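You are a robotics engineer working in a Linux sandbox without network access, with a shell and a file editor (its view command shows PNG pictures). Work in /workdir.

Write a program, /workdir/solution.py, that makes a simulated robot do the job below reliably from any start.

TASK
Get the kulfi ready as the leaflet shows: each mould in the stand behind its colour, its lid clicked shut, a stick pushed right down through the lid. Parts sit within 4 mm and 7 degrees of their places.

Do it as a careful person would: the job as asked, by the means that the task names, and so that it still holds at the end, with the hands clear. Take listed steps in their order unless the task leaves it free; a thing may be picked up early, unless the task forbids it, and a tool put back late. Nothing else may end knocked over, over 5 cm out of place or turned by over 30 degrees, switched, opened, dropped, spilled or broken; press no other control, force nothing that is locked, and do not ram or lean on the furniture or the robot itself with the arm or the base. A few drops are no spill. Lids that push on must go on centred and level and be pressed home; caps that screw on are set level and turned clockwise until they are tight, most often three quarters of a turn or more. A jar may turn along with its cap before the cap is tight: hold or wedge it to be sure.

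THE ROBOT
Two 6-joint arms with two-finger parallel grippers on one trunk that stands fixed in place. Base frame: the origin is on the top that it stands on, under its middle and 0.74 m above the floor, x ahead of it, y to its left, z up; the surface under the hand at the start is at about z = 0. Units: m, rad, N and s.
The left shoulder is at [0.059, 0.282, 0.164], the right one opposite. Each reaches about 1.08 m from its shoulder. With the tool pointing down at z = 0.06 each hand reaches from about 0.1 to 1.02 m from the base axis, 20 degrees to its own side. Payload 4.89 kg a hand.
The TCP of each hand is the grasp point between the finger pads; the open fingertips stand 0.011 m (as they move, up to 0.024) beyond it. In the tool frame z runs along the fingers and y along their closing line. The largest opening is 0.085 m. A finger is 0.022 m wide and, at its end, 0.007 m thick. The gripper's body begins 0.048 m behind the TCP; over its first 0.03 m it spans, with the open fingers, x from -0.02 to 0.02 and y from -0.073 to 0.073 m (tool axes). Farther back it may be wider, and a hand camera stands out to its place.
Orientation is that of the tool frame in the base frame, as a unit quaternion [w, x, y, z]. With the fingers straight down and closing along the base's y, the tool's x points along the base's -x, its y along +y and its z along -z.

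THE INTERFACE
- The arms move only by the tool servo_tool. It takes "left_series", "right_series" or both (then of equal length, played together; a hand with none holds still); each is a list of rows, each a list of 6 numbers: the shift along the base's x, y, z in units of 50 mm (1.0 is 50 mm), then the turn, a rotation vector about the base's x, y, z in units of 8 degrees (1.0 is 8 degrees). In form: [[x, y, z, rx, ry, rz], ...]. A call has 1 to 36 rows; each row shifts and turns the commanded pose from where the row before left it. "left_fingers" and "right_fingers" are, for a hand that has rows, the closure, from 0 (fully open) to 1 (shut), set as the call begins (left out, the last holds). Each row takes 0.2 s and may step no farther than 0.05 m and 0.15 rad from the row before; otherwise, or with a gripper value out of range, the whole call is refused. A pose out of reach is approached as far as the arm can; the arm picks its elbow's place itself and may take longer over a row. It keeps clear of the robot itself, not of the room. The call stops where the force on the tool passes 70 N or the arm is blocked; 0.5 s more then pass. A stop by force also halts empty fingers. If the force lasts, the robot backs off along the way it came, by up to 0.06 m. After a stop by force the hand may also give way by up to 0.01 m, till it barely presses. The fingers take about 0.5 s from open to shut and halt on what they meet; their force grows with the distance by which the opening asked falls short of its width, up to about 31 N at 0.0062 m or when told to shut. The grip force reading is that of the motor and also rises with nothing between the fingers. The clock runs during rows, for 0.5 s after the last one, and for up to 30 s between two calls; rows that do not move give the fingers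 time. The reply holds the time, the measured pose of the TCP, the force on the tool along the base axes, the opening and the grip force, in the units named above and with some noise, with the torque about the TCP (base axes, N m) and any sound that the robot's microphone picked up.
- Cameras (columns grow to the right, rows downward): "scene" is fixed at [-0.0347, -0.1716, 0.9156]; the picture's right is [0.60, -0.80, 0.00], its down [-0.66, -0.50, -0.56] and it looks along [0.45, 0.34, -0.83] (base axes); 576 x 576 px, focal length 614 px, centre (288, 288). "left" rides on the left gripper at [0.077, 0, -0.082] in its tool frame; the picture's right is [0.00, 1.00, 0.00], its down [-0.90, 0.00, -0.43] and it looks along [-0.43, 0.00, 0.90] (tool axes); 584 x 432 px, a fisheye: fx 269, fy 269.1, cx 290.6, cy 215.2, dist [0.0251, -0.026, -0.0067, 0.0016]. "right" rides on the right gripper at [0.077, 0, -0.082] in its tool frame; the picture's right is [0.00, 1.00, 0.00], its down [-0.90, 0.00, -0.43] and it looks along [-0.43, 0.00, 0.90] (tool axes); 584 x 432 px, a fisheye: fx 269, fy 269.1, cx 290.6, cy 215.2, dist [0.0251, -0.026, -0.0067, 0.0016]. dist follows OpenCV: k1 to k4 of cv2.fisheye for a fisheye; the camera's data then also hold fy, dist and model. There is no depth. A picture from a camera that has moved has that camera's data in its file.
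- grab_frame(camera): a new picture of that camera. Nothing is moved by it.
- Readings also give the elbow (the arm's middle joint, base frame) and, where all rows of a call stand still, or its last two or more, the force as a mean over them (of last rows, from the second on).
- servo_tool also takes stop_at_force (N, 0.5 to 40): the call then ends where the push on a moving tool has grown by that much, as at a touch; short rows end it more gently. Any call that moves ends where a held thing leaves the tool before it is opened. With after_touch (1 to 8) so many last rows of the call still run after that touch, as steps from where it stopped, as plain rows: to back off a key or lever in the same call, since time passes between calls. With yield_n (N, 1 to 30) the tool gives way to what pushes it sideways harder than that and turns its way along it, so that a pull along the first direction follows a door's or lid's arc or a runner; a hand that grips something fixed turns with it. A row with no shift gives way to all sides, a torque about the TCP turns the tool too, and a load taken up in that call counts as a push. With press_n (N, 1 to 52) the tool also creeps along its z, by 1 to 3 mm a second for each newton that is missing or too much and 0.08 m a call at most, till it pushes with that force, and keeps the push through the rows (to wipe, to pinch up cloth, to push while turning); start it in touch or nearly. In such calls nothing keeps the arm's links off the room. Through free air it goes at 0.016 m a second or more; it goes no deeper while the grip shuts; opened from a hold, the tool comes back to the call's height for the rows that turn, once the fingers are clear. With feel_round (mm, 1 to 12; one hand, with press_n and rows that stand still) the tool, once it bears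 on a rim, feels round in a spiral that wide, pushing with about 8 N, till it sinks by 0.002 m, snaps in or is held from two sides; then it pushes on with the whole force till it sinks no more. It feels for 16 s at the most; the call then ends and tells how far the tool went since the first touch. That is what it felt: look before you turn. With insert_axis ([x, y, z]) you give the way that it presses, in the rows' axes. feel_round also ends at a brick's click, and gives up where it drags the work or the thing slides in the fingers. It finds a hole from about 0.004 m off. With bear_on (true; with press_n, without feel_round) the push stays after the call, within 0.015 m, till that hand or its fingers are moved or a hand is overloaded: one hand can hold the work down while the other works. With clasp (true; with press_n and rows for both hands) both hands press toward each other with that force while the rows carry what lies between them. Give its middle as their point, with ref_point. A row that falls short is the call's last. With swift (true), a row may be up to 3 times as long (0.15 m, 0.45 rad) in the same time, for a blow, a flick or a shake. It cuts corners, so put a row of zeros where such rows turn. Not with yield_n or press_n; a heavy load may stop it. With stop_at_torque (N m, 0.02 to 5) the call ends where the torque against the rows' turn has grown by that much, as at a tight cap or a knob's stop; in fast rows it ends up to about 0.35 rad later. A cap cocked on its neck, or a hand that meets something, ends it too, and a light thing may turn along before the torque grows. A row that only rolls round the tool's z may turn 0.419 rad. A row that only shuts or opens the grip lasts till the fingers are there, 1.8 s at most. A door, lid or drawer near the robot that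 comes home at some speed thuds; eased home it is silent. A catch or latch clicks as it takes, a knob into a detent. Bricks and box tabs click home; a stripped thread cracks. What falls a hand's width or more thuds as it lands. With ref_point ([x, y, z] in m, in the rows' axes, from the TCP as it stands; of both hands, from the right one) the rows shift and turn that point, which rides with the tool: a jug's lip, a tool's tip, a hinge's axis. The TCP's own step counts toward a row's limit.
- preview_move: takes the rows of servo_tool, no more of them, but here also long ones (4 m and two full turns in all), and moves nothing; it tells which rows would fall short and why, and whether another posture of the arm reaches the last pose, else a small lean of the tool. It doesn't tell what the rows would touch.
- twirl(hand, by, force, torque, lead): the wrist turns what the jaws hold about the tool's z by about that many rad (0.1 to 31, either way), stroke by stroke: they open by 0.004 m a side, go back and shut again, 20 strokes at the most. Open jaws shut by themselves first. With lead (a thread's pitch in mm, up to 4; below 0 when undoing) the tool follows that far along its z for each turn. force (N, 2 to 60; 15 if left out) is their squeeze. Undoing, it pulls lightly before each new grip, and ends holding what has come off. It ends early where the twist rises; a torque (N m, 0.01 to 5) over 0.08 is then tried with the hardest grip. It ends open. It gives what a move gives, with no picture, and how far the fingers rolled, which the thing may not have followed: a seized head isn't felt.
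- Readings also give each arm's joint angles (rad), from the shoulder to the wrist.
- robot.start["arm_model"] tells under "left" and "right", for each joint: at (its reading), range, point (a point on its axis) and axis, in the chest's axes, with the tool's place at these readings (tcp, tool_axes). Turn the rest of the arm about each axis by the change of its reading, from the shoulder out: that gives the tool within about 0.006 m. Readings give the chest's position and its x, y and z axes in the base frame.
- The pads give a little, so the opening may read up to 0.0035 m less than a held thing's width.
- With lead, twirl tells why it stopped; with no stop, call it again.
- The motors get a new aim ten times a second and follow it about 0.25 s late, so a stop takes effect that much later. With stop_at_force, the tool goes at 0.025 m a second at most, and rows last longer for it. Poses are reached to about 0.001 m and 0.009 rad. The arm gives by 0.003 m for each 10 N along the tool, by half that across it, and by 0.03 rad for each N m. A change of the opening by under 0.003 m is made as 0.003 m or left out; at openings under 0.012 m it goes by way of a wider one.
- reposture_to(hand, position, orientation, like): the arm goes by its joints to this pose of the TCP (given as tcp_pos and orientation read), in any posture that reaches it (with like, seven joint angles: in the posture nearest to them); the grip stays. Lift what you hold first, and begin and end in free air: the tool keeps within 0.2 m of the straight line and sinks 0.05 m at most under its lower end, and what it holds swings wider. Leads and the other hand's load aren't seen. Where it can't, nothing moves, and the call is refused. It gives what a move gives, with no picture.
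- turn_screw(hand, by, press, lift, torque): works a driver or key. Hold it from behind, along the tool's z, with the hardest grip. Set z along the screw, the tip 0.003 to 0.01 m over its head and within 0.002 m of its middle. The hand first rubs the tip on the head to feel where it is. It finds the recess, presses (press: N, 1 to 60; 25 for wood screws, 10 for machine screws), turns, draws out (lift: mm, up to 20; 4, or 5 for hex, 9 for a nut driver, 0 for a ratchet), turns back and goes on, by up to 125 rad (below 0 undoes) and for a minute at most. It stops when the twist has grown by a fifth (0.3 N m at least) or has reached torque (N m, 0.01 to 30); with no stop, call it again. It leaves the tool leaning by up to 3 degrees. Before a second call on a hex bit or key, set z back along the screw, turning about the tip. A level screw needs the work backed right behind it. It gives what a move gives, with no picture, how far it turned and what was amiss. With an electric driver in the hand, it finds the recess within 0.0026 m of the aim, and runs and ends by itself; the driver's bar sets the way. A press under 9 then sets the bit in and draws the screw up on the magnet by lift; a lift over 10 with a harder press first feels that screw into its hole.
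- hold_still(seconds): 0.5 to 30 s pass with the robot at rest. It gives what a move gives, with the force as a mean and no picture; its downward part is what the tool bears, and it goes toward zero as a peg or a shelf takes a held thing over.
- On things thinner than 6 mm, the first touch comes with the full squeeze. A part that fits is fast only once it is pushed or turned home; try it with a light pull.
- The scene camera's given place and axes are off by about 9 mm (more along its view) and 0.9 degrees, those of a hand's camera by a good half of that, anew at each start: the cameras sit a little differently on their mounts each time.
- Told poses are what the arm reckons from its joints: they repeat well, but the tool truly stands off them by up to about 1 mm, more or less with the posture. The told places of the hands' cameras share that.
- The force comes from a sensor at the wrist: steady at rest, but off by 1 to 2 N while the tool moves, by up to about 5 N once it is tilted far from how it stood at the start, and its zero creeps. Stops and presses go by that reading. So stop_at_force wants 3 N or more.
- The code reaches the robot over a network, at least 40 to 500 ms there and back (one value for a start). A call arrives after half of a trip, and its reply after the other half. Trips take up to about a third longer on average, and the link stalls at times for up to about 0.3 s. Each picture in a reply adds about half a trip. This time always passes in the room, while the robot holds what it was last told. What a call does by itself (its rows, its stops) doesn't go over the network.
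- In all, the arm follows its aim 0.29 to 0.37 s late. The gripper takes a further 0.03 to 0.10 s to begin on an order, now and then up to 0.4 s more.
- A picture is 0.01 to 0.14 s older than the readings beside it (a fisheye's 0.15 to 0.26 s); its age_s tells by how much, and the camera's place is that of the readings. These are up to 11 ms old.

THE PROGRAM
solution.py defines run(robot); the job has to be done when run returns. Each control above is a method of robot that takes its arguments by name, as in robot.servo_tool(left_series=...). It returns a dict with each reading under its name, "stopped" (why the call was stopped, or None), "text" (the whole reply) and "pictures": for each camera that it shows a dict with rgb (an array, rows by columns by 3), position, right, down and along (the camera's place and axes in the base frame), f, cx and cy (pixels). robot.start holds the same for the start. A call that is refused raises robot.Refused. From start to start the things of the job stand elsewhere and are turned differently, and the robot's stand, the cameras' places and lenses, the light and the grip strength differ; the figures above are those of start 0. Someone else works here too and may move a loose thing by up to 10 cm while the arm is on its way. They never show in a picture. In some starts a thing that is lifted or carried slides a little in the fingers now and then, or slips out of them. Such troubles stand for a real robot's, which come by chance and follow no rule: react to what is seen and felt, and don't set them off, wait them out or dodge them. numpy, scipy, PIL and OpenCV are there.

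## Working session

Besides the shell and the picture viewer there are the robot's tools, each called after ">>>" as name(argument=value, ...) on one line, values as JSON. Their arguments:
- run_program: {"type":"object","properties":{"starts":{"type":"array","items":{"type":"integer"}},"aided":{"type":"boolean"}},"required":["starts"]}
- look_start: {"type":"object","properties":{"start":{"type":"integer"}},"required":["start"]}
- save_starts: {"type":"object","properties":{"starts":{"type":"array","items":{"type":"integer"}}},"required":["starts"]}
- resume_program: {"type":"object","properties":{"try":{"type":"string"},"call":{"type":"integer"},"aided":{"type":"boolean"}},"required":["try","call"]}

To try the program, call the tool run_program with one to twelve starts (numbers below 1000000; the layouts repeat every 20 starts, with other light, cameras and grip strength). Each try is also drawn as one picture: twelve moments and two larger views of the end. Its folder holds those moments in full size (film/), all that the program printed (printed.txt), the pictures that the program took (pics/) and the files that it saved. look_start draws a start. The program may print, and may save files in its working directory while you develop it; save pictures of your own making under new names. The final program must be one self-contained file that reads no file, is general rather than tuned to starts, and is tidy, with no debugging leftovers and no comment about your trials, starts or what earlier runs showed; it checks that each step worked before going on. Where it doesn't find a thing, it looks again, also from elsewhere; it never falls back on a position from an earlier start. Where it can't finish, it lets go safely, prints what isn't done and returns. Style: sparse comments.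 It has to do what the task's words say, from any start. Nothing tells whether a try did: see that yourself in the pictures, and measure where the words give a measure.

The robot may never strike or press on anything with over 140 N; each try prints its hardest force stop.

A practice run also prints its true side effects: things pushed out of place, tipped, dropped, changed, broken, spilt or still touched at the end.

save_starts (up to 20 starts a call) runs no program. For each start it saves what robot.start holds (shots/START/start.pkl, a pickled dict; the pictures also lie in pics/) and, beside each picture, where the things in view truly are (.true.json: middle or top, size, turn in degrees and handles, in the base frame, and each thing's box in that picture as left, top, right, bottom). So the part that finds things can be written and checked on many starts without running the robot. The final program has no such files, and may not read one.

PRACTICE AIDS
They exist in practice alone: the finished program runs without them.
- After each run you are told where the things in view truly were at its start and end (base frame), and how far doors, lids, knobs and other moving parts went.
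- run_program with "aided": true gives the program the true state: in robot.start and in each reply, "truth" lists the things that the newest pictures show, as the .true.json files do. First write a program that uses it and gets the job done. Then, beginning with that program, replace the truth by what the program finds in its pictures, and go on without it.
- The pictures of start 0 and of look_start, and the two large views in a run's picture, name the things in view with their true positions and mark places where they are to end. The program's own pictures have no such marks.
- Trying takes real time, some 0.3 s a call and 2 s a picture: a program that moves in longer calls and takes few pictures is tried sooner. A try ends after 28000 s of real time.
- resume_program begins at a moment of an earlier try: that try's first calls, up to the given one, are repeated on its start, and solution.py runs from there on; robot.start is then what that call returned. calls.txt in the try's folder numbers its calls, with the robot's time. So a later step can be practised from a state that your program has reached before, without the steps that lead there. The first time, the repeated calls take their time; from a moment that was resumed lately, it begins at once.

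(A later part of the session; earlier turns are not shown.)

View /workdir/dev/m1.png

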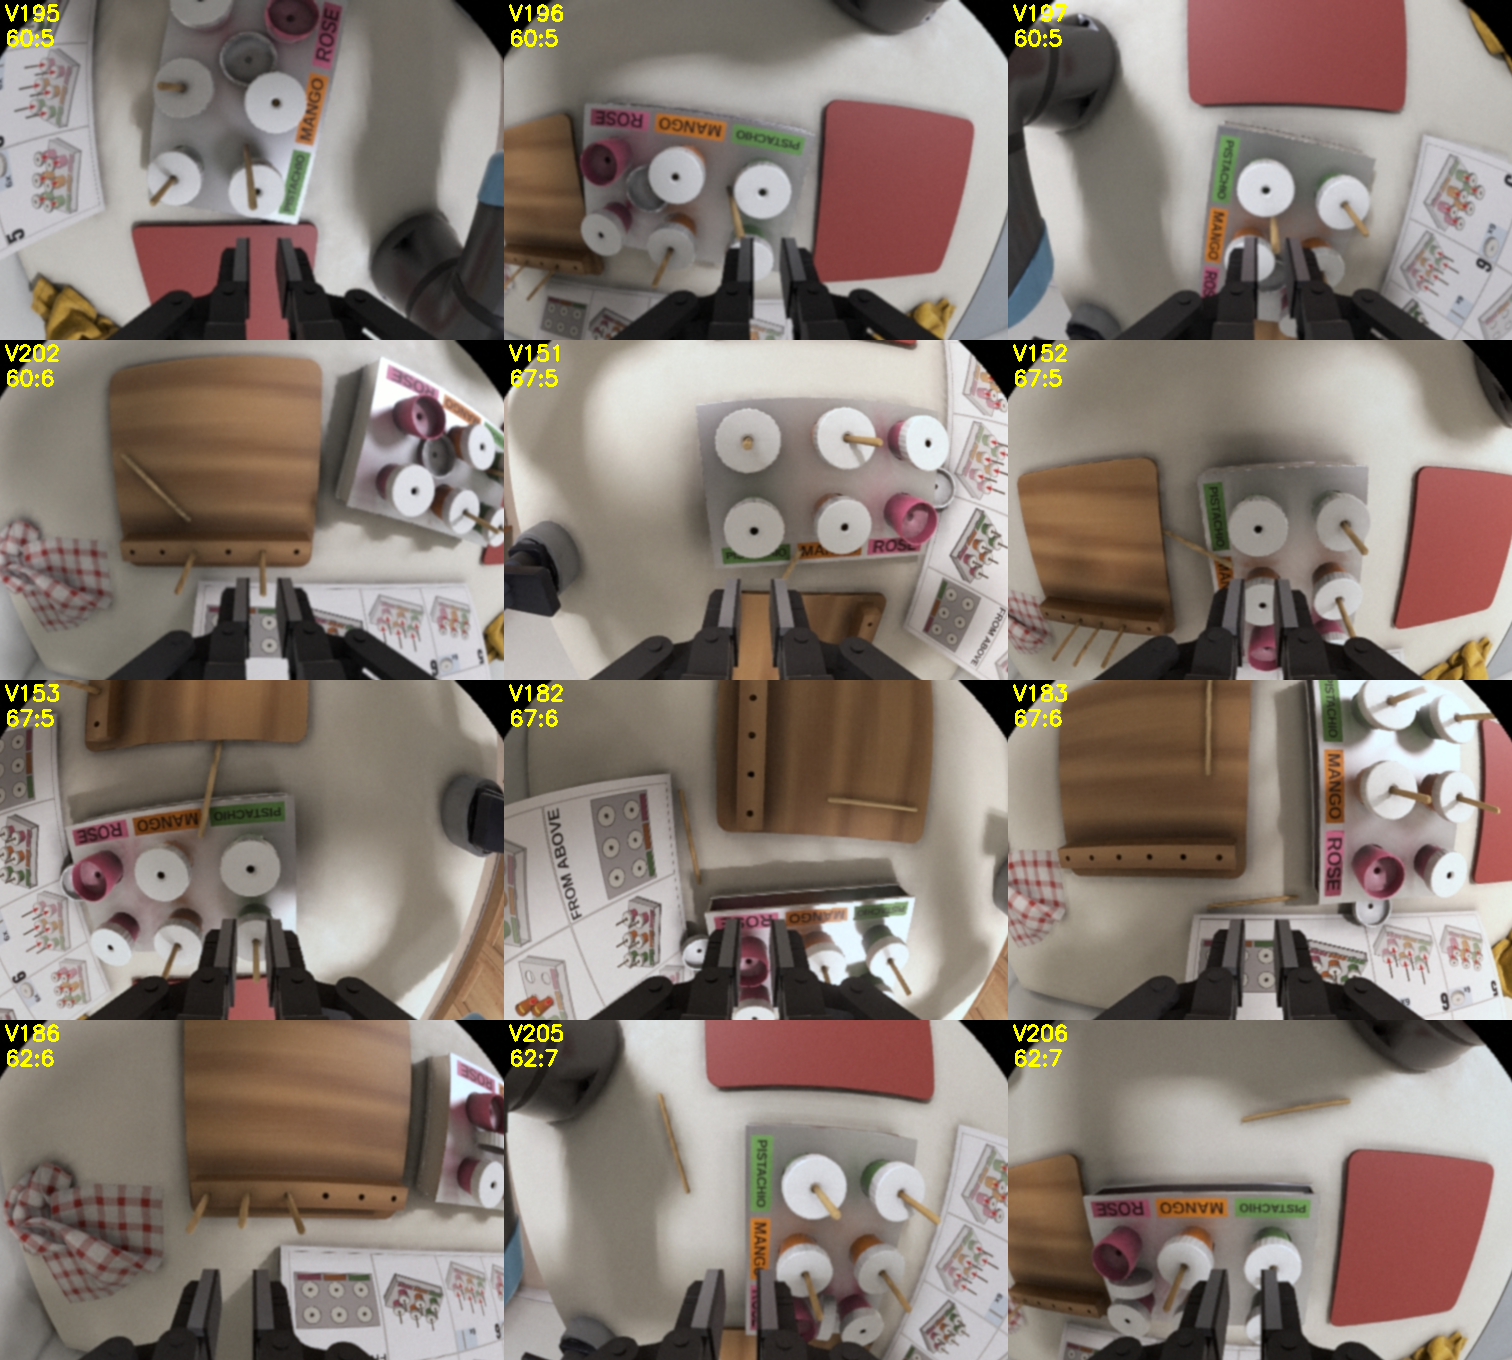

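```bash
cd /workdir && ls -la . src dev && cat build.sh && wc -l src/*.py
```

```text
.:
total 128
drwxr-xr-x  8 agent agent  4096 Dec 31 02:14 .
drwxr-xr-x 22 root  root   4096 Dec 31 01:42 ..
-rwxr-xr-x  1 agent agent   214 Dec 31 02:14 build.sh
drwxr-xr-x  5 agent agent  4096 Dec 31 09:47 dev
drwxr-xr-x  2 agent agent  4096 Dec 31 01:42 pics
drwxr-xr-x 59 agent agent  4096 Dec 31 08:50 runs
drwxr-xr-x 22 agent agent  4096 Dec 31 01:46 shots
-rw-r--r--  1 agent agent 90641 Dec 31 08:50 solution.py
drwxr-xr-x  2 agent agent  4096 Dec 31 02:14 src
drwxr-xr-x  3 agent agent  4096 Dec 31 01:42 start0

dev:
total 7936
drwxr-xr-x 5 agent agent    4096 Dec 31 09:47 .
drwxr-xr-x 8 agent agent    4096 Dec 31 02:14 ..
-rw-r--r-- 1 agent agent 2691058 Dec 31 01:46 a.png
-rw-r--r-- 1 agent agent    1603 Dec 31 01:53 base.py
-rw-r--r-- 1 agent agent    1405 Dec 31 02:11 cal005.pkl
-rw-r--r-- 1 agent agent    1635 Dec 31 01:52 cam.py
-rw-r--r-- 1 agent agent      78 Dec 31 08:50 drops.json
-rw-r--r-- 1 agent agent     647 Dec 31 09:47 drops.py
-rw-r--r-- 1 agent agent    1353 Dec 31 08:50 extra.py
-rw-r--r-- 1 agent agent    1731 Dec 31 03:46 extra_dropdata.py
-rw-r--r-- 1 agent agent    1353 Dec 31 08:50 extra_drops.py
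-rw-r--r-- 1 agent agent    1943 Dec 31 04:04 f1.py
-rw-r--r-- 1 agent agent     560 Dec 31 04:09 f2.py
-rw-r--r-- 1 agent agent     417 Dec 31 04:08 f3.py
-rw-r--r-- 1 agent agent     883 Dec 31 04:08 f4.py
-rw-r--r-- 1 agent agent     967 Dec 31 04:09 f5.py
-rw-r--r-- 1 agent agent     946 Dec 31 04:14 f6.py
-rw-r--r-- 1 agent agent    1044 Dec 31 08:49 f7.py
-rwxr-xr-x 1 agent agent     451 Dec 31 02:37 lg.sh
-rw-r--r-- 1 agent agent    1494 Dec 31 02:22 lib.py
-rwxr-xr-x 1 agent agent     304 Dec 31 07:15 ln.sh
-rw-r--r-- 1 agent agent 2708508 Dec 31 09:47 m1.png
-rw-r--r-- 1 agent agent 2531204 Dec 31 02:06 m2.png
-rw-r--r-- 1 agent agent     401 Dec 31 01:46 mont.py
-rw-r--r-- 1 agent agent     862 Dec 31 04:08 o2.txt
-rw-r--r-- 1 agent agent      15 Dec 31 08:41 resume.txt
-rw-r--r-- 1 agent agent     426 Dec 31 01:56 show.py
-rw-r--r-- 1 agent agent     338 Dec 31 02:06 showfull.py
-rw-r--r-- 1 agent agent     899 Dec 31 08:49 slides.py
drwxr-xr-x 2 agent agent    4096 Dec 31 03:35 src_v1
drwxr-xr-x 2 agent agent    4096 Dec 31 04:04 src_v2
drwxr-xr-x 2 agent agent    4096 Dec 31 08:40 src_v3
-rw-r--r-- 1 agent agent     246 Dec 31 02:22 sv.py
-rw-r--r-- 1 agent agent    1096 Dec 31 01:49 t1.py
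-rw-r--r-- 1 agent agent    1493 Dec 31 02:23 t10.py
-rw-r--r-- 1 agent agent     821 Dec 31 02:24 t11.py
-rw-r--r-- 1 agent agent     636 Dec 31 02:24 t12.py
-rw-r--r-- 1 agent agent     450 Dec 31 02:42 t13.py
-rw-r--r-- 1 agent agent     485 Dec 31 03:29 t14.py
-rw-r--r-- 1 agent agent     653 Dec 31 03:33 t15.py
-rw-r--r-- 1 agent agent    2300 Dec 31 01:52 t2.py
-rw-r--r-- 1 agent agent     225 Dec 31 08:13 t20.py
-rw-r--r-- 1 agent agent     717 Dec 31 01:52 t3.py
-rw-r--r-- 1 agent agent    1288 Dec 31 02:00 t4.py
-rw-r--r-- 1 agent agent     867 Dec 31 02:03 t5.py
-rw-r--r-- 1 agent agent    1596 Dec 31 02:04 t6.py
-rw-r--r-- 1 agent agent    1623 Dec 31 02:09 t7.py
-rw-r--r-- 1 agent agent     591 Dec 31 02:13 t8.py
-rw-r--r-- 1 agent agent     669 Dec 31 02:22 t9.py
-rwxr-xr-x 1 agent agent    1261 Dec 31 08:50 tr.sh

src:
total 108
drwxr-xr-x 2 agent agent  4096 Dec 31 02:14 .
drwxr-xr-x 8 agent agent  4096 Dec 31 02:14 ..
-rw-r--r-- 1 agent agent  9377 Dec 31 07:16 10_model.py
-rw-r--r-- 1 agent agent 28140 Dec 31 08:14 20_vision.py
-rw-r--r-- 1 agent agent  4819 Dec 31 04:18 30_arm.py
-rw-r--r-- 1 agent agent 11530 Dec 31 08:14 40_room.py
-rw-r--r-- 1 agent agent 29750 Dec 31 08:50 50_job.py
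-rw-r--r-- 1 agent agent  7025 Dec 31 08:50 90_dev.py
#!/bin/sh
cd /workdir
if [ "$1" = final ]; then cat src/[1-8]*.py > solution.py; else cat src/[1-9]*.py > solution.py; fi
python3 -c "import ast;ast.parse(open('/workdir/solution.py').read())" && wc -l solution.py
  245 src/10_model.py
  555 src/20_vision.py
  104 src/30_arm.py
  212 src/40_room.py
  584 src/50_job.py
  112 src/90_dev.py
 1812 total
```

```bash
cd /workdir && cat src/10_model.py src/30_arm.py
```

```text
"""Kulfi job: moulds into the stand, lids clicked shut, sticks pushed down. The left arm works by its hand camera."""
import re
from collections import Counter, namedtuple
from itertools import combinations, pairwise, permutations, product

import cv2
import numpy as np
from scipy import ndimage
from scipy.optimize import least_squares
from scipy.spatial.transform import Rotation

Shape = namedtuple("Shape", "top_radius foot_radius length lip")
MOULD = Shape(0.021, 0.015, 0.074, 0.0015)
ABOVE_PLATE = Shape(0.021, 0.018, 0.038, 0.0015)
LID = Shape(0.0238, 0.0238, 0.0126, 0.0003)
STICK = Shape(0.0025, 0.0025, 0.110, 0.0)
COLOURS = ("green", "orange", "pink")
SHAPES = {"green": MOULD, "orange": MOULD, "pink": MOULD, "lid": LID, "stick": STICK}

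# how far from its top a part is gripped, how far from the fingertips, and how high they stay over the floor
Grip = namedtuple("Grip", "depth from_tip margin")
GRIPS = {**dict.fromkeys(COLOURS, Grip(0.004, 0.022, 0.002)), "lid": Grip(0.0063, 0.009, 0.0012),
         "stick": Grip(0.012, 0.024, 0.0005)}

BOARD_Z, PLATE_Z, HOLDER_Z = 0.009, 0.044, 0.034
SEATED_RIM_Z, SHUT_LID_Z, SUNK_STICK_Z = 0.082, 0.085, 0.138
LID_Z, LID_HOLE_DEPTH = 0.022, 0.0015
PLATE_HALF = np.array([0.118, 0.080])
COLUMNS, ROWS, HOLE_RADIUS = (-0.075, 0.0, 0.075), (0.045, -0.027), 0.019
LABEL_ROW, LABEL_HALF = -0.065, np.array([0.034, 0.009])

SLOTS = list(product(COLOURS, range(len(ROWS))))
EMPTY, MOULD_IN, LID_ON, LID_SHUT, STICK_IN, DONE = range(6)
LEAFLET_SLOPE, LEAFLET_TOP, LEAFLET_HALF, WALL_X, WALL_Y = 0.56, 0.29, 0.25, 0.68, -0.45

SURE = {**dict.fromkeys(COLOURS, 0.45), "lid": 0.55, "stick": 0.33}
REST_TILTS = {**dict.fromkeys(COLOURS, (0, 85.4, 180)), "lid": (0, 90, 180), "stick": (90, 55)}

AHEAD, UP = np.array([1.0, 0.0, 0.0]), np.array([0.0, 0.0, 1.0])
DOWN = np.diag([-1.0, 1.0, -1.0])
OPEN, STIFFNESS, MOST_SLANT = 0.085, 2900, 62
ARM_BASE, WRIST_OFFSET, WRIST_LENGTH = np.array([0.06, 0.42, 0.0]), 0.137, 0.242
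SHOULDER_Z, HOUSING = 0.164, Shape(0.06, 0.06, 0.215, 0.0)
SHOULDER = np.array([[radius * np.sin(angle), -out, SHOULDER_Z - radius * np.cos(angle)]
                     for radius, end in ((0.088, 0.185), (0.06, 0.215))
                     for angle in np.linspace(-1.2, 1.2, 11) for out in np.linspace(0.085, end, 8)])
CAMERA = np.array([0.077, 0.0, -0.082])
WORK_AREA = np.array([[0.04, -0.42], [0.62, 0.72]])


def unit(v):
    return v / (np.linalg.norm(v, axis=-1, keepdims=True) + 1e-12)


def turn(rotvec):
    return Rotation.from_rotvec(rotvec).as_matrix()


def swing(a, b):
    """The rotation vector of the shortest turn from direction a to direction b."""
    normal = np.cross(a, b)
    return unit(normal) * np.arctan2(np.linalg.norm(normal), a @ b)


def heading(angle):
    return np.stack([np.cos(angle), np.sin(angle), np.zeros_like(angle)], -1)


def at_height(point, z):
    return np.array([point[0], point[1], z])


def apart(a, b):
    return float(np.hypot(a[0] - b[0], a[1] - b[1]))


def ramp(value, low, high):
    return np.clip((value - low) / (high - low), 0, 1)


def grid(low, high, step, z):
    x, y = np.meshgrid(np.arange(low[0], high[0], step), np.arange(low[1], high[1], step), indexing="ij")
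    return np.stack([x, y, np.full_like(x, z)], -1)


class Setback(Exception):
    """A step didn't go as planned."""


class Pose(namedtuple("Pose", "position rotation")):
    @property
    def radius(self):
        return apart(self.position, ARM_BASE)

    def moved(self, shift):
        return Pose(self.position + shift, self.rotation)

    def at_height(self, z):
        return Pose(at_height(self.position, z), self.rotation)

    def twisted(self, angle):
        return Pose(self.position, turn(UP * angle) @ self.rotation)

    def arm_plane(self):
        """The angle of the arm's first joint."""
        x, y, _ = self.position - WRIST_LENGTH * self.rotation[:, 2] - ARM_BASE
        return np.arctan2(y, x) + np.arcsin(min(WRIST_OFFSET / np.hypot(x, y), 1))

    def coordinates(self):
        """Position, lean and twist; the twist is counted so that the wrist's last joint never wraps round."""
        lean, plane = swing(-UP, self.rotation[:, 2]), self.arm_plane()
        upright = turn(-lean) @ self.rotation @ DOWN
        twist = (np.arctan2(upright[1, 0], upright[0, 0]) - plane + np.pi) % (2 * np.pi) - np.pi + plane
        return np.r_[self.position, lean, twist]

    @staticmethod
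    def of(coordinates):
        return Pose(coordinates[:3], turn(coordinates[3:6]) @ turn(UP * coordinates[6]) @ DOWN)


def pointing_down(position, yaw=0.0):
    return Pose(np.array(position, float), turn(UP * np.radians(yaw)) @ DOWN)


class Part:
    """A mould, lid or stick: the middle of its top and its axis from foot to top."""

    def __init__(self, kind, top, axis=UP, score=0.0, shape=None):
        self.kind, self.shape, self.score = kind, shape or SHAPES[kind], score
        self.top, self.axis = np.array(top, float), unit(np.array(axis, float))

    @property
    def foot(self):
        return self.top - self.axis * self.shape.length

    @property
    def middle(self):
        return self.top - self.axis * self.shape.length / 2

    @property
    def tilt(self):
        return float(np.degrees(np.arccos(np.clip(self.axis[2], -1, 1))))

    @property
    def is_level(self):
        return abs(self.axis[2]) > 1 - 1e-8

    @property
    def sure(self):
        """The score from which it counts as seen; a lid on its edge shows no dark hole."""
        return SURE[self.kind] - 0.1 * (self.kind == "lid" and abs(self.axis[2]) < 0.5)

    @property
    def floor(self):
        return float(self.surface(24)[:, 2].min())

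    def moved(self, shift):
        return Part(self.kind, self.top + shift, self.axis, self.score, self.shape)

    def flipped(self):
        return Part(self.kind, self.foot, -self.axis, self.score)

    def carried(self, pose):
        return Part(self.kind, pose.position + pose.rotation @ self.top, pose.rotation @ self.axis, self.score)

    def relative(self, pose):
        return Part(self.kind, (self.top - pose.position) @ pose.rotation, self.axis @ pose.rotation, self.score)

    def distance(self, points):
        offset = points - self.foot
        along = offset @ self.axis
        across = np.sqrt(np.maximum((offset ** 2).sum(-1) - along ** 2, 0))
        top, foot, length, _ = self.shape
        side = across - np.interp(along, [0, length], [foot, top])
        end = np.abs(along - length / 2) - length / 2
        return np.hypot(np.maximum(side, 0), np.maximum(end, 0)) + np.minimum(np.maximum(side, end), 0)

    def surface(self, count=12):
        side = unit(np.cross(self.axis, [0.6, 0.7, 0.39]))
        angle = np.linspace(0, 2 * np.pi, count, endpoint=False)[:, None]
        ring = np.cos(angle) * side + np.sin(angle) * np.cross(self.axis, side)
        top, foot, length, _ = self.shape
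        levels = np.linspace(0, 1, int(length / 0.02) + 2)
        return np.concatenate([self.foot + self.axis * length * s + ring * (foot + (top - foot) * s) for s in levels])


def resting(kind, spot, axis):
    """A part with that axis that rests on the floor with its middle over the spot."""
    part = Part(kind, spot, axis)
    return part.moved(spot - at_height(part.middle, part.floor))


def tipped(tilt, bearing):
    return heading(bearing) * np.sin(np.radians(tilt)) + UP * np.cos(np.radians(tilt))


class Box:
    def __init__(self, x, y, yaw, half, height):
        self.pose, self.half, self.height = np.array([x, y, yaw]), np.array(half), height

    @property
    def middle(self):
        return at_height(self.pose, self.height)

    def distance(self, points):
        local = (points - at_height(self.pose, 0.0)) @ turn(UP * self.pose[2])
        excess = np.abs(local) - [*self.half, self.height]
        return np.linalg.norm(np.maximum(excess, 0), axis=-1) + np.minimum(excess.max(-1), 0)


class Stand(Box):
    """The stand, with the colours of its labels along its own x."""

    def __init__(self, pose, colours, score=0.0):
        super().__init__(*pose, PLATE_HALF, PLATE_Z)
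        self.colours, self.score = tuple(colours), score

    def place(self, slot, z):
        colour, row = slot
        local = np.array([[COLUMNS[self.colours.index(colour)], ROWS[row]]])
        return at_height(on_plate(self.pose[None], local)[0, 0], z)


def on_plate(poses, local):
    c, s = np.cos(poses[:, 2:]), np.sin(poses[:, 2:])
    x = poses[:, :1] + c * local[:, 0] - s * local[:, 1]
    y = poses[:, 1:2] + s * local[:, 0] + c * local[:, 1]
    return np.stack([x, y, np.full_like(x, PLATE_Z)], -1)


def fingertip(gap):
    """How far the fingertips stand beyond the TCP; the fingers swing on 57 mm links."""
    return np.sqrt(0.0572 ** 2 - (gap / 2 - 0.0055) ** 2) - 0.0329


def finger_blocks(gap):
    """Corner pairs of blocks in the tool frame that cover one finger and half of the palm."""
    inner, tip = gap / 2, fingertip(gap)
    return np.array([
        [[-0.011, inner, tip - 0.038], [0.011, inner + 0.0075, tip]],
        [[-0.009, inner, tip - 0.040], [0.009, inner + 0.014, tip - 0.012]],
        [[-0.018, inner - 0.002, tip - 0.056], [0.018, inner + 0.028, tip - 0.036]],
        [[-0.020, inner / 2, -0.060], [0.020, max(inner + 0.031, 0.048), tip - 0.054]],
        [[-0.020, 0.0, -0.095], [0.020, max(inner + 0.031, 0.066), -0.050]],
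    ])


# ---------------------------------------------------------------- the arm

def between(start, goals, step, angle):
    """Poses from the start through the goals, no farther apart than the step and the angle."""
    poses, last = [], start.coordinates()
    for goal in goals:
        change = goal.coordinates() - last
        turning = np.linalg.norm(change[3:6]) + abs(change[6])
        count = int(np.ceil(max(np.linalg.norm(change[:3]) / step, turning / angle, 1)))
        poses += [Pose.of(last + change * (k + 1) / count) for k in range(count)]
        last = last + change
    return poses


class Arm:
    """One arm: pose is where it was last told to be, measured is where it says that it is."""

    def __init__(self, robot, side):
        self.robot, self.side = robot, side
        self.read(robot.start)
        self.pose, self.gap = self.measured, OPEN
        self.snapped = False

    def read(self, reply):
        w, x, y, z = reply[f"{self.side}_orientation"]
        self.measured = Pose(np.array(reply[f"{self.side}_tcp_pos"], float), Rotation.from_quat([x, y, z, w]).as_matrix())
        self.width = reply[f"{self.side}_grip_width"]
        self.force = np.array(reply[f"{self.side}_contact_force"], float)

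    def rows(self, poses):
        rows = []
        for a, b in zip([self.pose, *poses], poses):
            turned = Rotation.from_matrix(b.rotation @ a.rotation.T).as_rotvec(degrees=True)
            rows.append(np.r_[(b.position - a.position) / 0.05, turned / 8].tolist())
        return rows

    def can_follow(self, goals, lead=()):
        """Whether the arm can run through the goals; it may fall short on the way that leads there."""
        skipped = len(between(self.pose, lead, 0.09, 0.4))
        rows = self.rows(between(self.pose, [*lead, *goals], 0.09, 0.4))
        try:
            reply = self.robot.preview_move(**{f"{self.side}_series": rows})
        except self.robot.Refused:
            return False
        short = reply.get(f"{self.side} hand would fall short")
        return short is None or max(map(int, re.findall(r"\d+", str(short).split("(")[0])), default=len(rows)) < skipped

    def play(self, poses, **options):
        """Runs through the poses; returns why the arm stopped early, or None."""
        for first in range(0, len(poses), 36):
            batch = poses[first:first + 36]
            reply = self.robot.servo_tool(**{f"{self.side}_series": self.rows(batch),
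                                             f"{self.side}_fingers": 1 - self.gap / OPEN}, **options)
            self.read(reply)
            self.snapped |= "snap" in str(reply.get("heard"))
            self.pose = self.measured if reply["stopped"] else batch[-1]
            if reply["stopped"]:
                return reply["stopped"]
        return None

    def move(self, goals, step=0.04):
        """Moves through free air, with a short rest at each goal."""
        poses, start = [], self.pose
        for goal in goals:
            poses += between(start, [goal], step, 0.13) + [goal]
            start = goal
        stopped = self.play(poses + [start])
        if stopped:
            raise Setback(stopped)
        miss = self.measured.position - self.pose.position
        slant = Rotation.from_matrix(self.measured.rotation @ self.pose.rotation.T).magnitude()
        self.pose = self.pose.moved(miss / 3) if np.linalg.norm(miss) < 0.0015 and slant < 0.012 else self.measured
        if np.linalg.norm(miss) > 0.008:
            raise Setback("the arm fell short")

    def feel(self, goal, force, step=0.005):
        """Moves slowly to the goal; returns whether it met that force on the way."""
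        start = self.pose
        stopped = self.play(between(start, [goal], step, 0.03) + [goal], stop_at_force=force)
        if stopped and "as much as was asked" not in stopped:
            raise Setback(stopped)
        if stopped:
            line = unit(goal.position - start.position)
            self.pose = goal.moved(line * (line @ (self.measured.position - goal.position)))
        return bool(stopped)

    def push(self, force):
        """Leans on what the tool touches with about that force, by the arm's own give; returns how low it got."""
        goal = self.pose.at_height(self.measured.position[2] - force / STIFFNESS)
        self.play(between(self.pose, [goal], 0.003, 0.1) + [goal])
        lowest = self.measured.position[2]
        self.play([goal.at_height(lowest)])
        return lowest

    def feel_round(self, radius, force):
        """Presses down and searches sideways until the held thing sinks in."""
        self.play([self.pose] * 3, press_n=force, feel_round=radius * 1000, insert_axis=[0, 0, -1])
        self.pose = self.measured

    def fingers(self, gap):
        self.gap = gap
        self.play([self.pose] * 2)
```

```bash
cd /workdir && cat src/40_room.py
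```

```text
# ---------------------------------------------------------------- what stands where, and ways past it

Grasp = namedtuple("Grasp", "part rotation depth width gap")
PALM = np.array([[-0.02, 0, -0.05], [0, 0, -0.05], [0.02, 0, -0.05], [0.03, 0, -0.07], [0.06, 0, -0.06]])


def hand_balls(gap):
    """Middles, in the tool frame, and radii of balls that cover the hand, its camera and the wrist."""
    points = np.array([p for low, high in finger_blocks(gap) for p in
                       product(*(np.linspace(a, b, int((b - a) / 0.014) + 2) for a, b in zip(low, high)))])
    balls = np.array([[*CAMERA, 0.024], [0.045, 0, -0.1, 0.025], [0, 0, -0.11, 0.044], [0, 0, -0.155, 0.046],
                      [0, 0, -0.2, 0.055], [0, 0, -WRIST_LENGTH, 0.075]])
    return np.r_[points, points * [1, -1, 1], balls[:, :3]], np.r_[np.zeros(2 * len(points)), balls[:, 3]]


def off_the_floor(pose, part, width, gap):
    """The pose, raised so far that the fingertips stay off the floor on which the part rests."""
    across, closing, along = pose.rotation[2]
    lowest = pose.position[2] + along * fingertip(width) - 0.011 * abs(across) - gap / 2 * abs(closing)
    return pose.moved(UP * max(part.floor + GRIPS[part.kind].margin - lowest, 0))


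def grasp_pose(grasp, part):
    """The hand's pose for a grasp, on the part as it was last seen."""
    rotation = turn(swing(grasp.part.axis, part.axis)) @ grasp.rotation
    position = part.top - part.axis * grasp.depth - rotation[:, 2] * (fingertip(grasp.width) - GRIPS[part.kind].from_tip)
    return off_the_floor(Pose(position, rotation), part, grasp.width, grasp.gap)


def hand_axes(closing, along, lean):
    along = turn(closing * np.radians(lean)) @ along
    return np.array([np.cross(closing, along), closing, along]).T


def hover_over(pose, height, share):
    """A pose above the given one, set off so that the camera comes nearer to looking straight down on it."""
    return pose.moved(UP * height - share * at_height(pose.rotation @ CAMERA, 0.0))


def slant(rotation):
    return float(np.degrees(np.arccos(np.clip(-rotation[2, 2], -1, 1))))


def slant_cost(degrees):
    return 0.02 * degrees + 0.08 * max(degrees - 50, 0)


def awkwardness(pose):
    return slant_cost(slant(pose.rotation)) + 0.3 * abs(pose.coordinates()[6])


def grasps_across(part, relay):
    """Grasps with the cost of what follows: a part that can't be set upright is put down on the way (relay)."""
    kind, length = part.kind, SHAPES[part.kind].length
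    level_line = unit(np.cross(UP, part.axis)) if not part.is_level else np.array([0.0, 1.0, 0.0])
    depths = [GRIPS[kind].depth] + [length / 2] * (relay and kind != "lid" and part.tilt > 45)
    for spin, lean in product(range(0, 360, 15), range(-180, 1 if kind == "stick" else 180, 15)):
        rotation = hand_axes(turn(part.axis * np.radians(spin)) @ level_line, -part.axis, lean)
        if slant(rotation) > MOST_SLANT or (abs(lean) > MOST_SLANT and not relay):
            continue
        onward = min(tilt / 30 + slant_cost(abs(abs(lean) - tilt)) for tilt in (0, 90, 180))
        for depth, play in product(depths, (0.02, 0.011)):
            width = 2 * np.interp(depth, [0.01, length], SHAPES[kind][:2])
            if abs(rotation[2, 1]) * (width + play) < 0.45 * width + 0.001:
                cost = onward + 0.6 * (play < 0.02) + 2 * (kind == "lid" and lean != 0) + 3 * (depth != depths[0])
                yield cost, Grasp(part, rotation, depth, width, width + play)


def grasp_options(part, relay):
    options = list(grasps_across(part, relay))
    if part.kind == "stick" and part.tilt > 45:
        options += grasps_across(part.flipped(), relay)
    if relay and part.kind in COLOURS and abs(part.axis[2]) < 0.4:
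        down = unit(part.axis * part.axis[2] - UP)
        options += [(7, Grasp(part, hand_axes(sign * part.axis, down, lean), MOULD.length / 2, MOULD.length, OPEN))
                    for sign, lean in product((1, -1), range(-45, 46, 15))]
    for cost, grasp in options:
        pose = grasp_pose(grasp, grasp.part)
        if part.distance(pose.position + PALM @ pose.rotation.T).min() > 0.002:
            yield cost + awkwardness(pose), grasp


def cheapest(options, clearance, possible, most=300):
    """Of (cost, option) pairs, the possible one with the least cost, counting a want of clearance as cost."""
    waiting = []
    for cost, option in [*sorted(options, key=lambda pair: pair[0]), (np.inf, None)]:
        waiting.sort(key=lambda pair: -pair[0])
        while waiting and waiting[-1][0] <= cost:
            best, most = waiting.pop()[1], most - 1
            if most < 0 or possible(best):
                return best if most >= 0 else None
        if option is not None and (room := clearance(option)) > 0.001:
            waiting.append((cost + 200 * max(0.008 - room, 0), option))
    return None


class Room:
    def __init__(self):
        self.stand = self.holder = self.board = self.leaflet = None
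        self.loose, self.spots, self.misses = [], [], []
        self.stage = dict.fromkeys(SLOTS, EMPTY)

    def furnish(self, moulds, lids, sticks):
        """Places the lids' board, the sticks' holder and the leaflet by the parts, and notes free spots for later."""
        self.loose = moulds + lids + sticks
        middle = at_height(np.mean([lid.top for lid in lids], 0), 0.0)
        self.leaflet = (middle[0] + 0.168, self.stand.pose[1])
        if len(sticks) > 3:
            a, b = max(combinations([stick.top for stick in sticks], 2), key=lambda pair: apart(*pair))
            yaw = np.arctan2(a[0] - b[0], b[1] - a[1])
            back = heading(yaw) * np.sign(heading(yaw) @ (a - middle))
            self.holder = Box(*((a + b) / 2 + 0.003 * back)[:2], yaw, (0.014, 0.108), HOLDER_Z)
            self.board = Box(*((a + b) / 2 - 0.086 * back)[:2], yaw, (0.12, 0.12), BOARD_Z)
        for group in (moulds, lids):
            spots = {tuple(np.round((a.top + b.top)[:2] / 2, 2)) for a, b in product(group, group)}
            self.spots += [at_height(spot, BOARD_Z) for spot in sorted(spots)]

    def finished(self, slot):
        """The parts of one place of the stand as they are to end, from below."""
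        stick_z = SUNK_STICK_Z if self.stage[slot] != STICK_IN else SHUT_LID_Z + STICK.length
        return [Part(slot[0], self.stand.place(slot, SEATED_RIM_Z), shape=ABOVE_PLATE),
                Part("lid", self.stand.place(slot, SHUT_LID_Z)), Part("stick", self.stand.place(slot, stick_z))]

    def in_stand(self, besides=None):
        return [part for slot in SLOTS if slot != besides and self.stand
                for part in self.finished(slot)[:(0, 1, 2, 2, 3, 3)[self.stage[slot]]]]

    def wanted(self, slot):
        return (slot[0], "lid", "lid", "stick", "stick", None)[self.stage[slot]]

    def of_kind(self, kind):
        return [part for part in self.loose if part.kind == kind]

    def missing(self, kind):
        return len(ROWS if kind in COLOURS else SLOTS) - sum(part.kind == kind for part in self.in_stand())

    def missed_near(self, position, rotation=None):
        """How many grasps have failed about there; with a rotation, only like ones count."""
        return sum(np.linalg.norm(miss.position - position) < 0.04 if rotation is None else
                   np.linalg.norm(miss.position - position) < 0.015 and abs(miss.rotation[:, 1] @ rotation[:, 1]) > 0.8
                   for miss in self.misses)

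    def drop_surplus(self, held):
        """Forgets the least likely parts where more have been seen than there can be."""
        ranked = sorted(self.loose, key=lambda part: 0.08 * (self.missed_near(part.top) - part.is_level) - part.score)
        self.loose = [part for kind in SHAPES for part in [part for part in ranked if part.kind == kind]
                      [:max(self.missing(kind) - (held is not None and held.kind == kind), 0)]]

    def adopt(self, part):
        """Whether a part is one that is in its place of the stand already; the place's stage then follows."""
        slot = min(SLOTS, key=lambda slot: part.distance(self.stand.place(slot, SEATED_RIM_Z)))
        if part.tilt > 10 or part.distance(self.stand.place(slot, SEATED_RIM_Z)) > 0.005:
            return False
        if part.kind == "stick" and self.stage[slot] >= LID_SHUT:
            self.stage[slot] = max(self.stage[slot], STICK_IN)
            return True
        if apart(part.top, self.stand.place(slot, 0)) > 0.004 or part.kind not in (slot[0], "lid"):
            return False
        self.stage[slot] = max(self.stage[slot], LID_ON if part.kind == "lid" else MOULD_IN)
        return True

    def can_rest(self, part):
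        """Whether a part could be there, without floating and without being sunk into something."""
        if self.background_distance(part.middle[None])[0] < 0:
            return False
        if part.is_level:
            return part.kind != "stick" or self.holder is None or self.holder.distance(part.foot) < 0.005
        if self.holder and abs(part.axis @ heading(self.holder.pose[2] + np.pi / 2)) > 0.98 and part.kind == "stick":
            if self.holder.distance(part.middle) < 0.015 and part.floor > HOLDER_Z - 0.01:
                return False
        on_stand = self.stand.distance(at_height(part.middle, PLATE_Z)) < 0.025
        sunk = self.stand.distance(part.middle) < -0.006 and part.tilt > 45
        return -0.006 < part.floor < (0.1 if on_stand else 0.04) and not sunk

    def background_distance(self, points):
        """The distance from the wall and from the leaflet, which leans back from its foot."""
        x, y, z = points.T
        if self.leaflet is None:
            return np.minimum(WALL_X - x, y - WALL_Y)
        foot, middle = self.leaflet
        leaflet = np.max([0.87 * (foot + LEAFLET_SLOPE * z - x), z - LEAFLET_TOP, np.abs(y - middle) - LEAFLET_HALF], 0)
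        return np.min([leaflet, WALL_X - x, y - WALL_Y], 0)

    def shoulder_room(self, poses):
        """The least distance of the parts from the housing at the foot of the upper arm, which swings low."""
        points = np.concatenate([ARM_BASE + SHOULDER @ turn(UP * pose.arm_plane()).T for pose in poses])
        return min([0.03] + [part.distance(points).min() for part in (*self.loose, *self.in_stand())])

    def clearance(self, poses, gap, held=None, ignore=None, slot=None):
        """The least distance of the hand, and of what it holds, from everything known."""
        points, radii = hand_balls(gap)
        if held:
            points = np.r_[points, held.surface()]
            radii = np.pad(radii, (0, len(points) - len(radii)))
        points = np.concatenate([pose.position + points @ pose.rotation.T for pose in poses])
        radii = np.tile(radii, len(poses))
        floor = points[:, 2] - radii + np.where(radii > 0, -BOARD_Z, 0.008)
        least = min((self.background_distance(points) - radii).min(), floor.min(), 0.03)
        low = points[:, 2] - radii < 0.2
        if low.any():
            points, radii = points[low], radii[low]
            for thing in (self.stand, self.holder, *self.in_stand(slot), *self.loose):
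                if thing and thing is not ignore:
                    least = min(least, (thing.distance(points) - radii).min())
            if self.board and (depth := (self.board.distance(points) - radii).min()) < -0.002:
                least = min(least, depth)
        return least

    def room_at(self, pose, gap, **besides):
        return min(self.clearance([pose], gap, **besides), self.shoulder_room([pose]))
```

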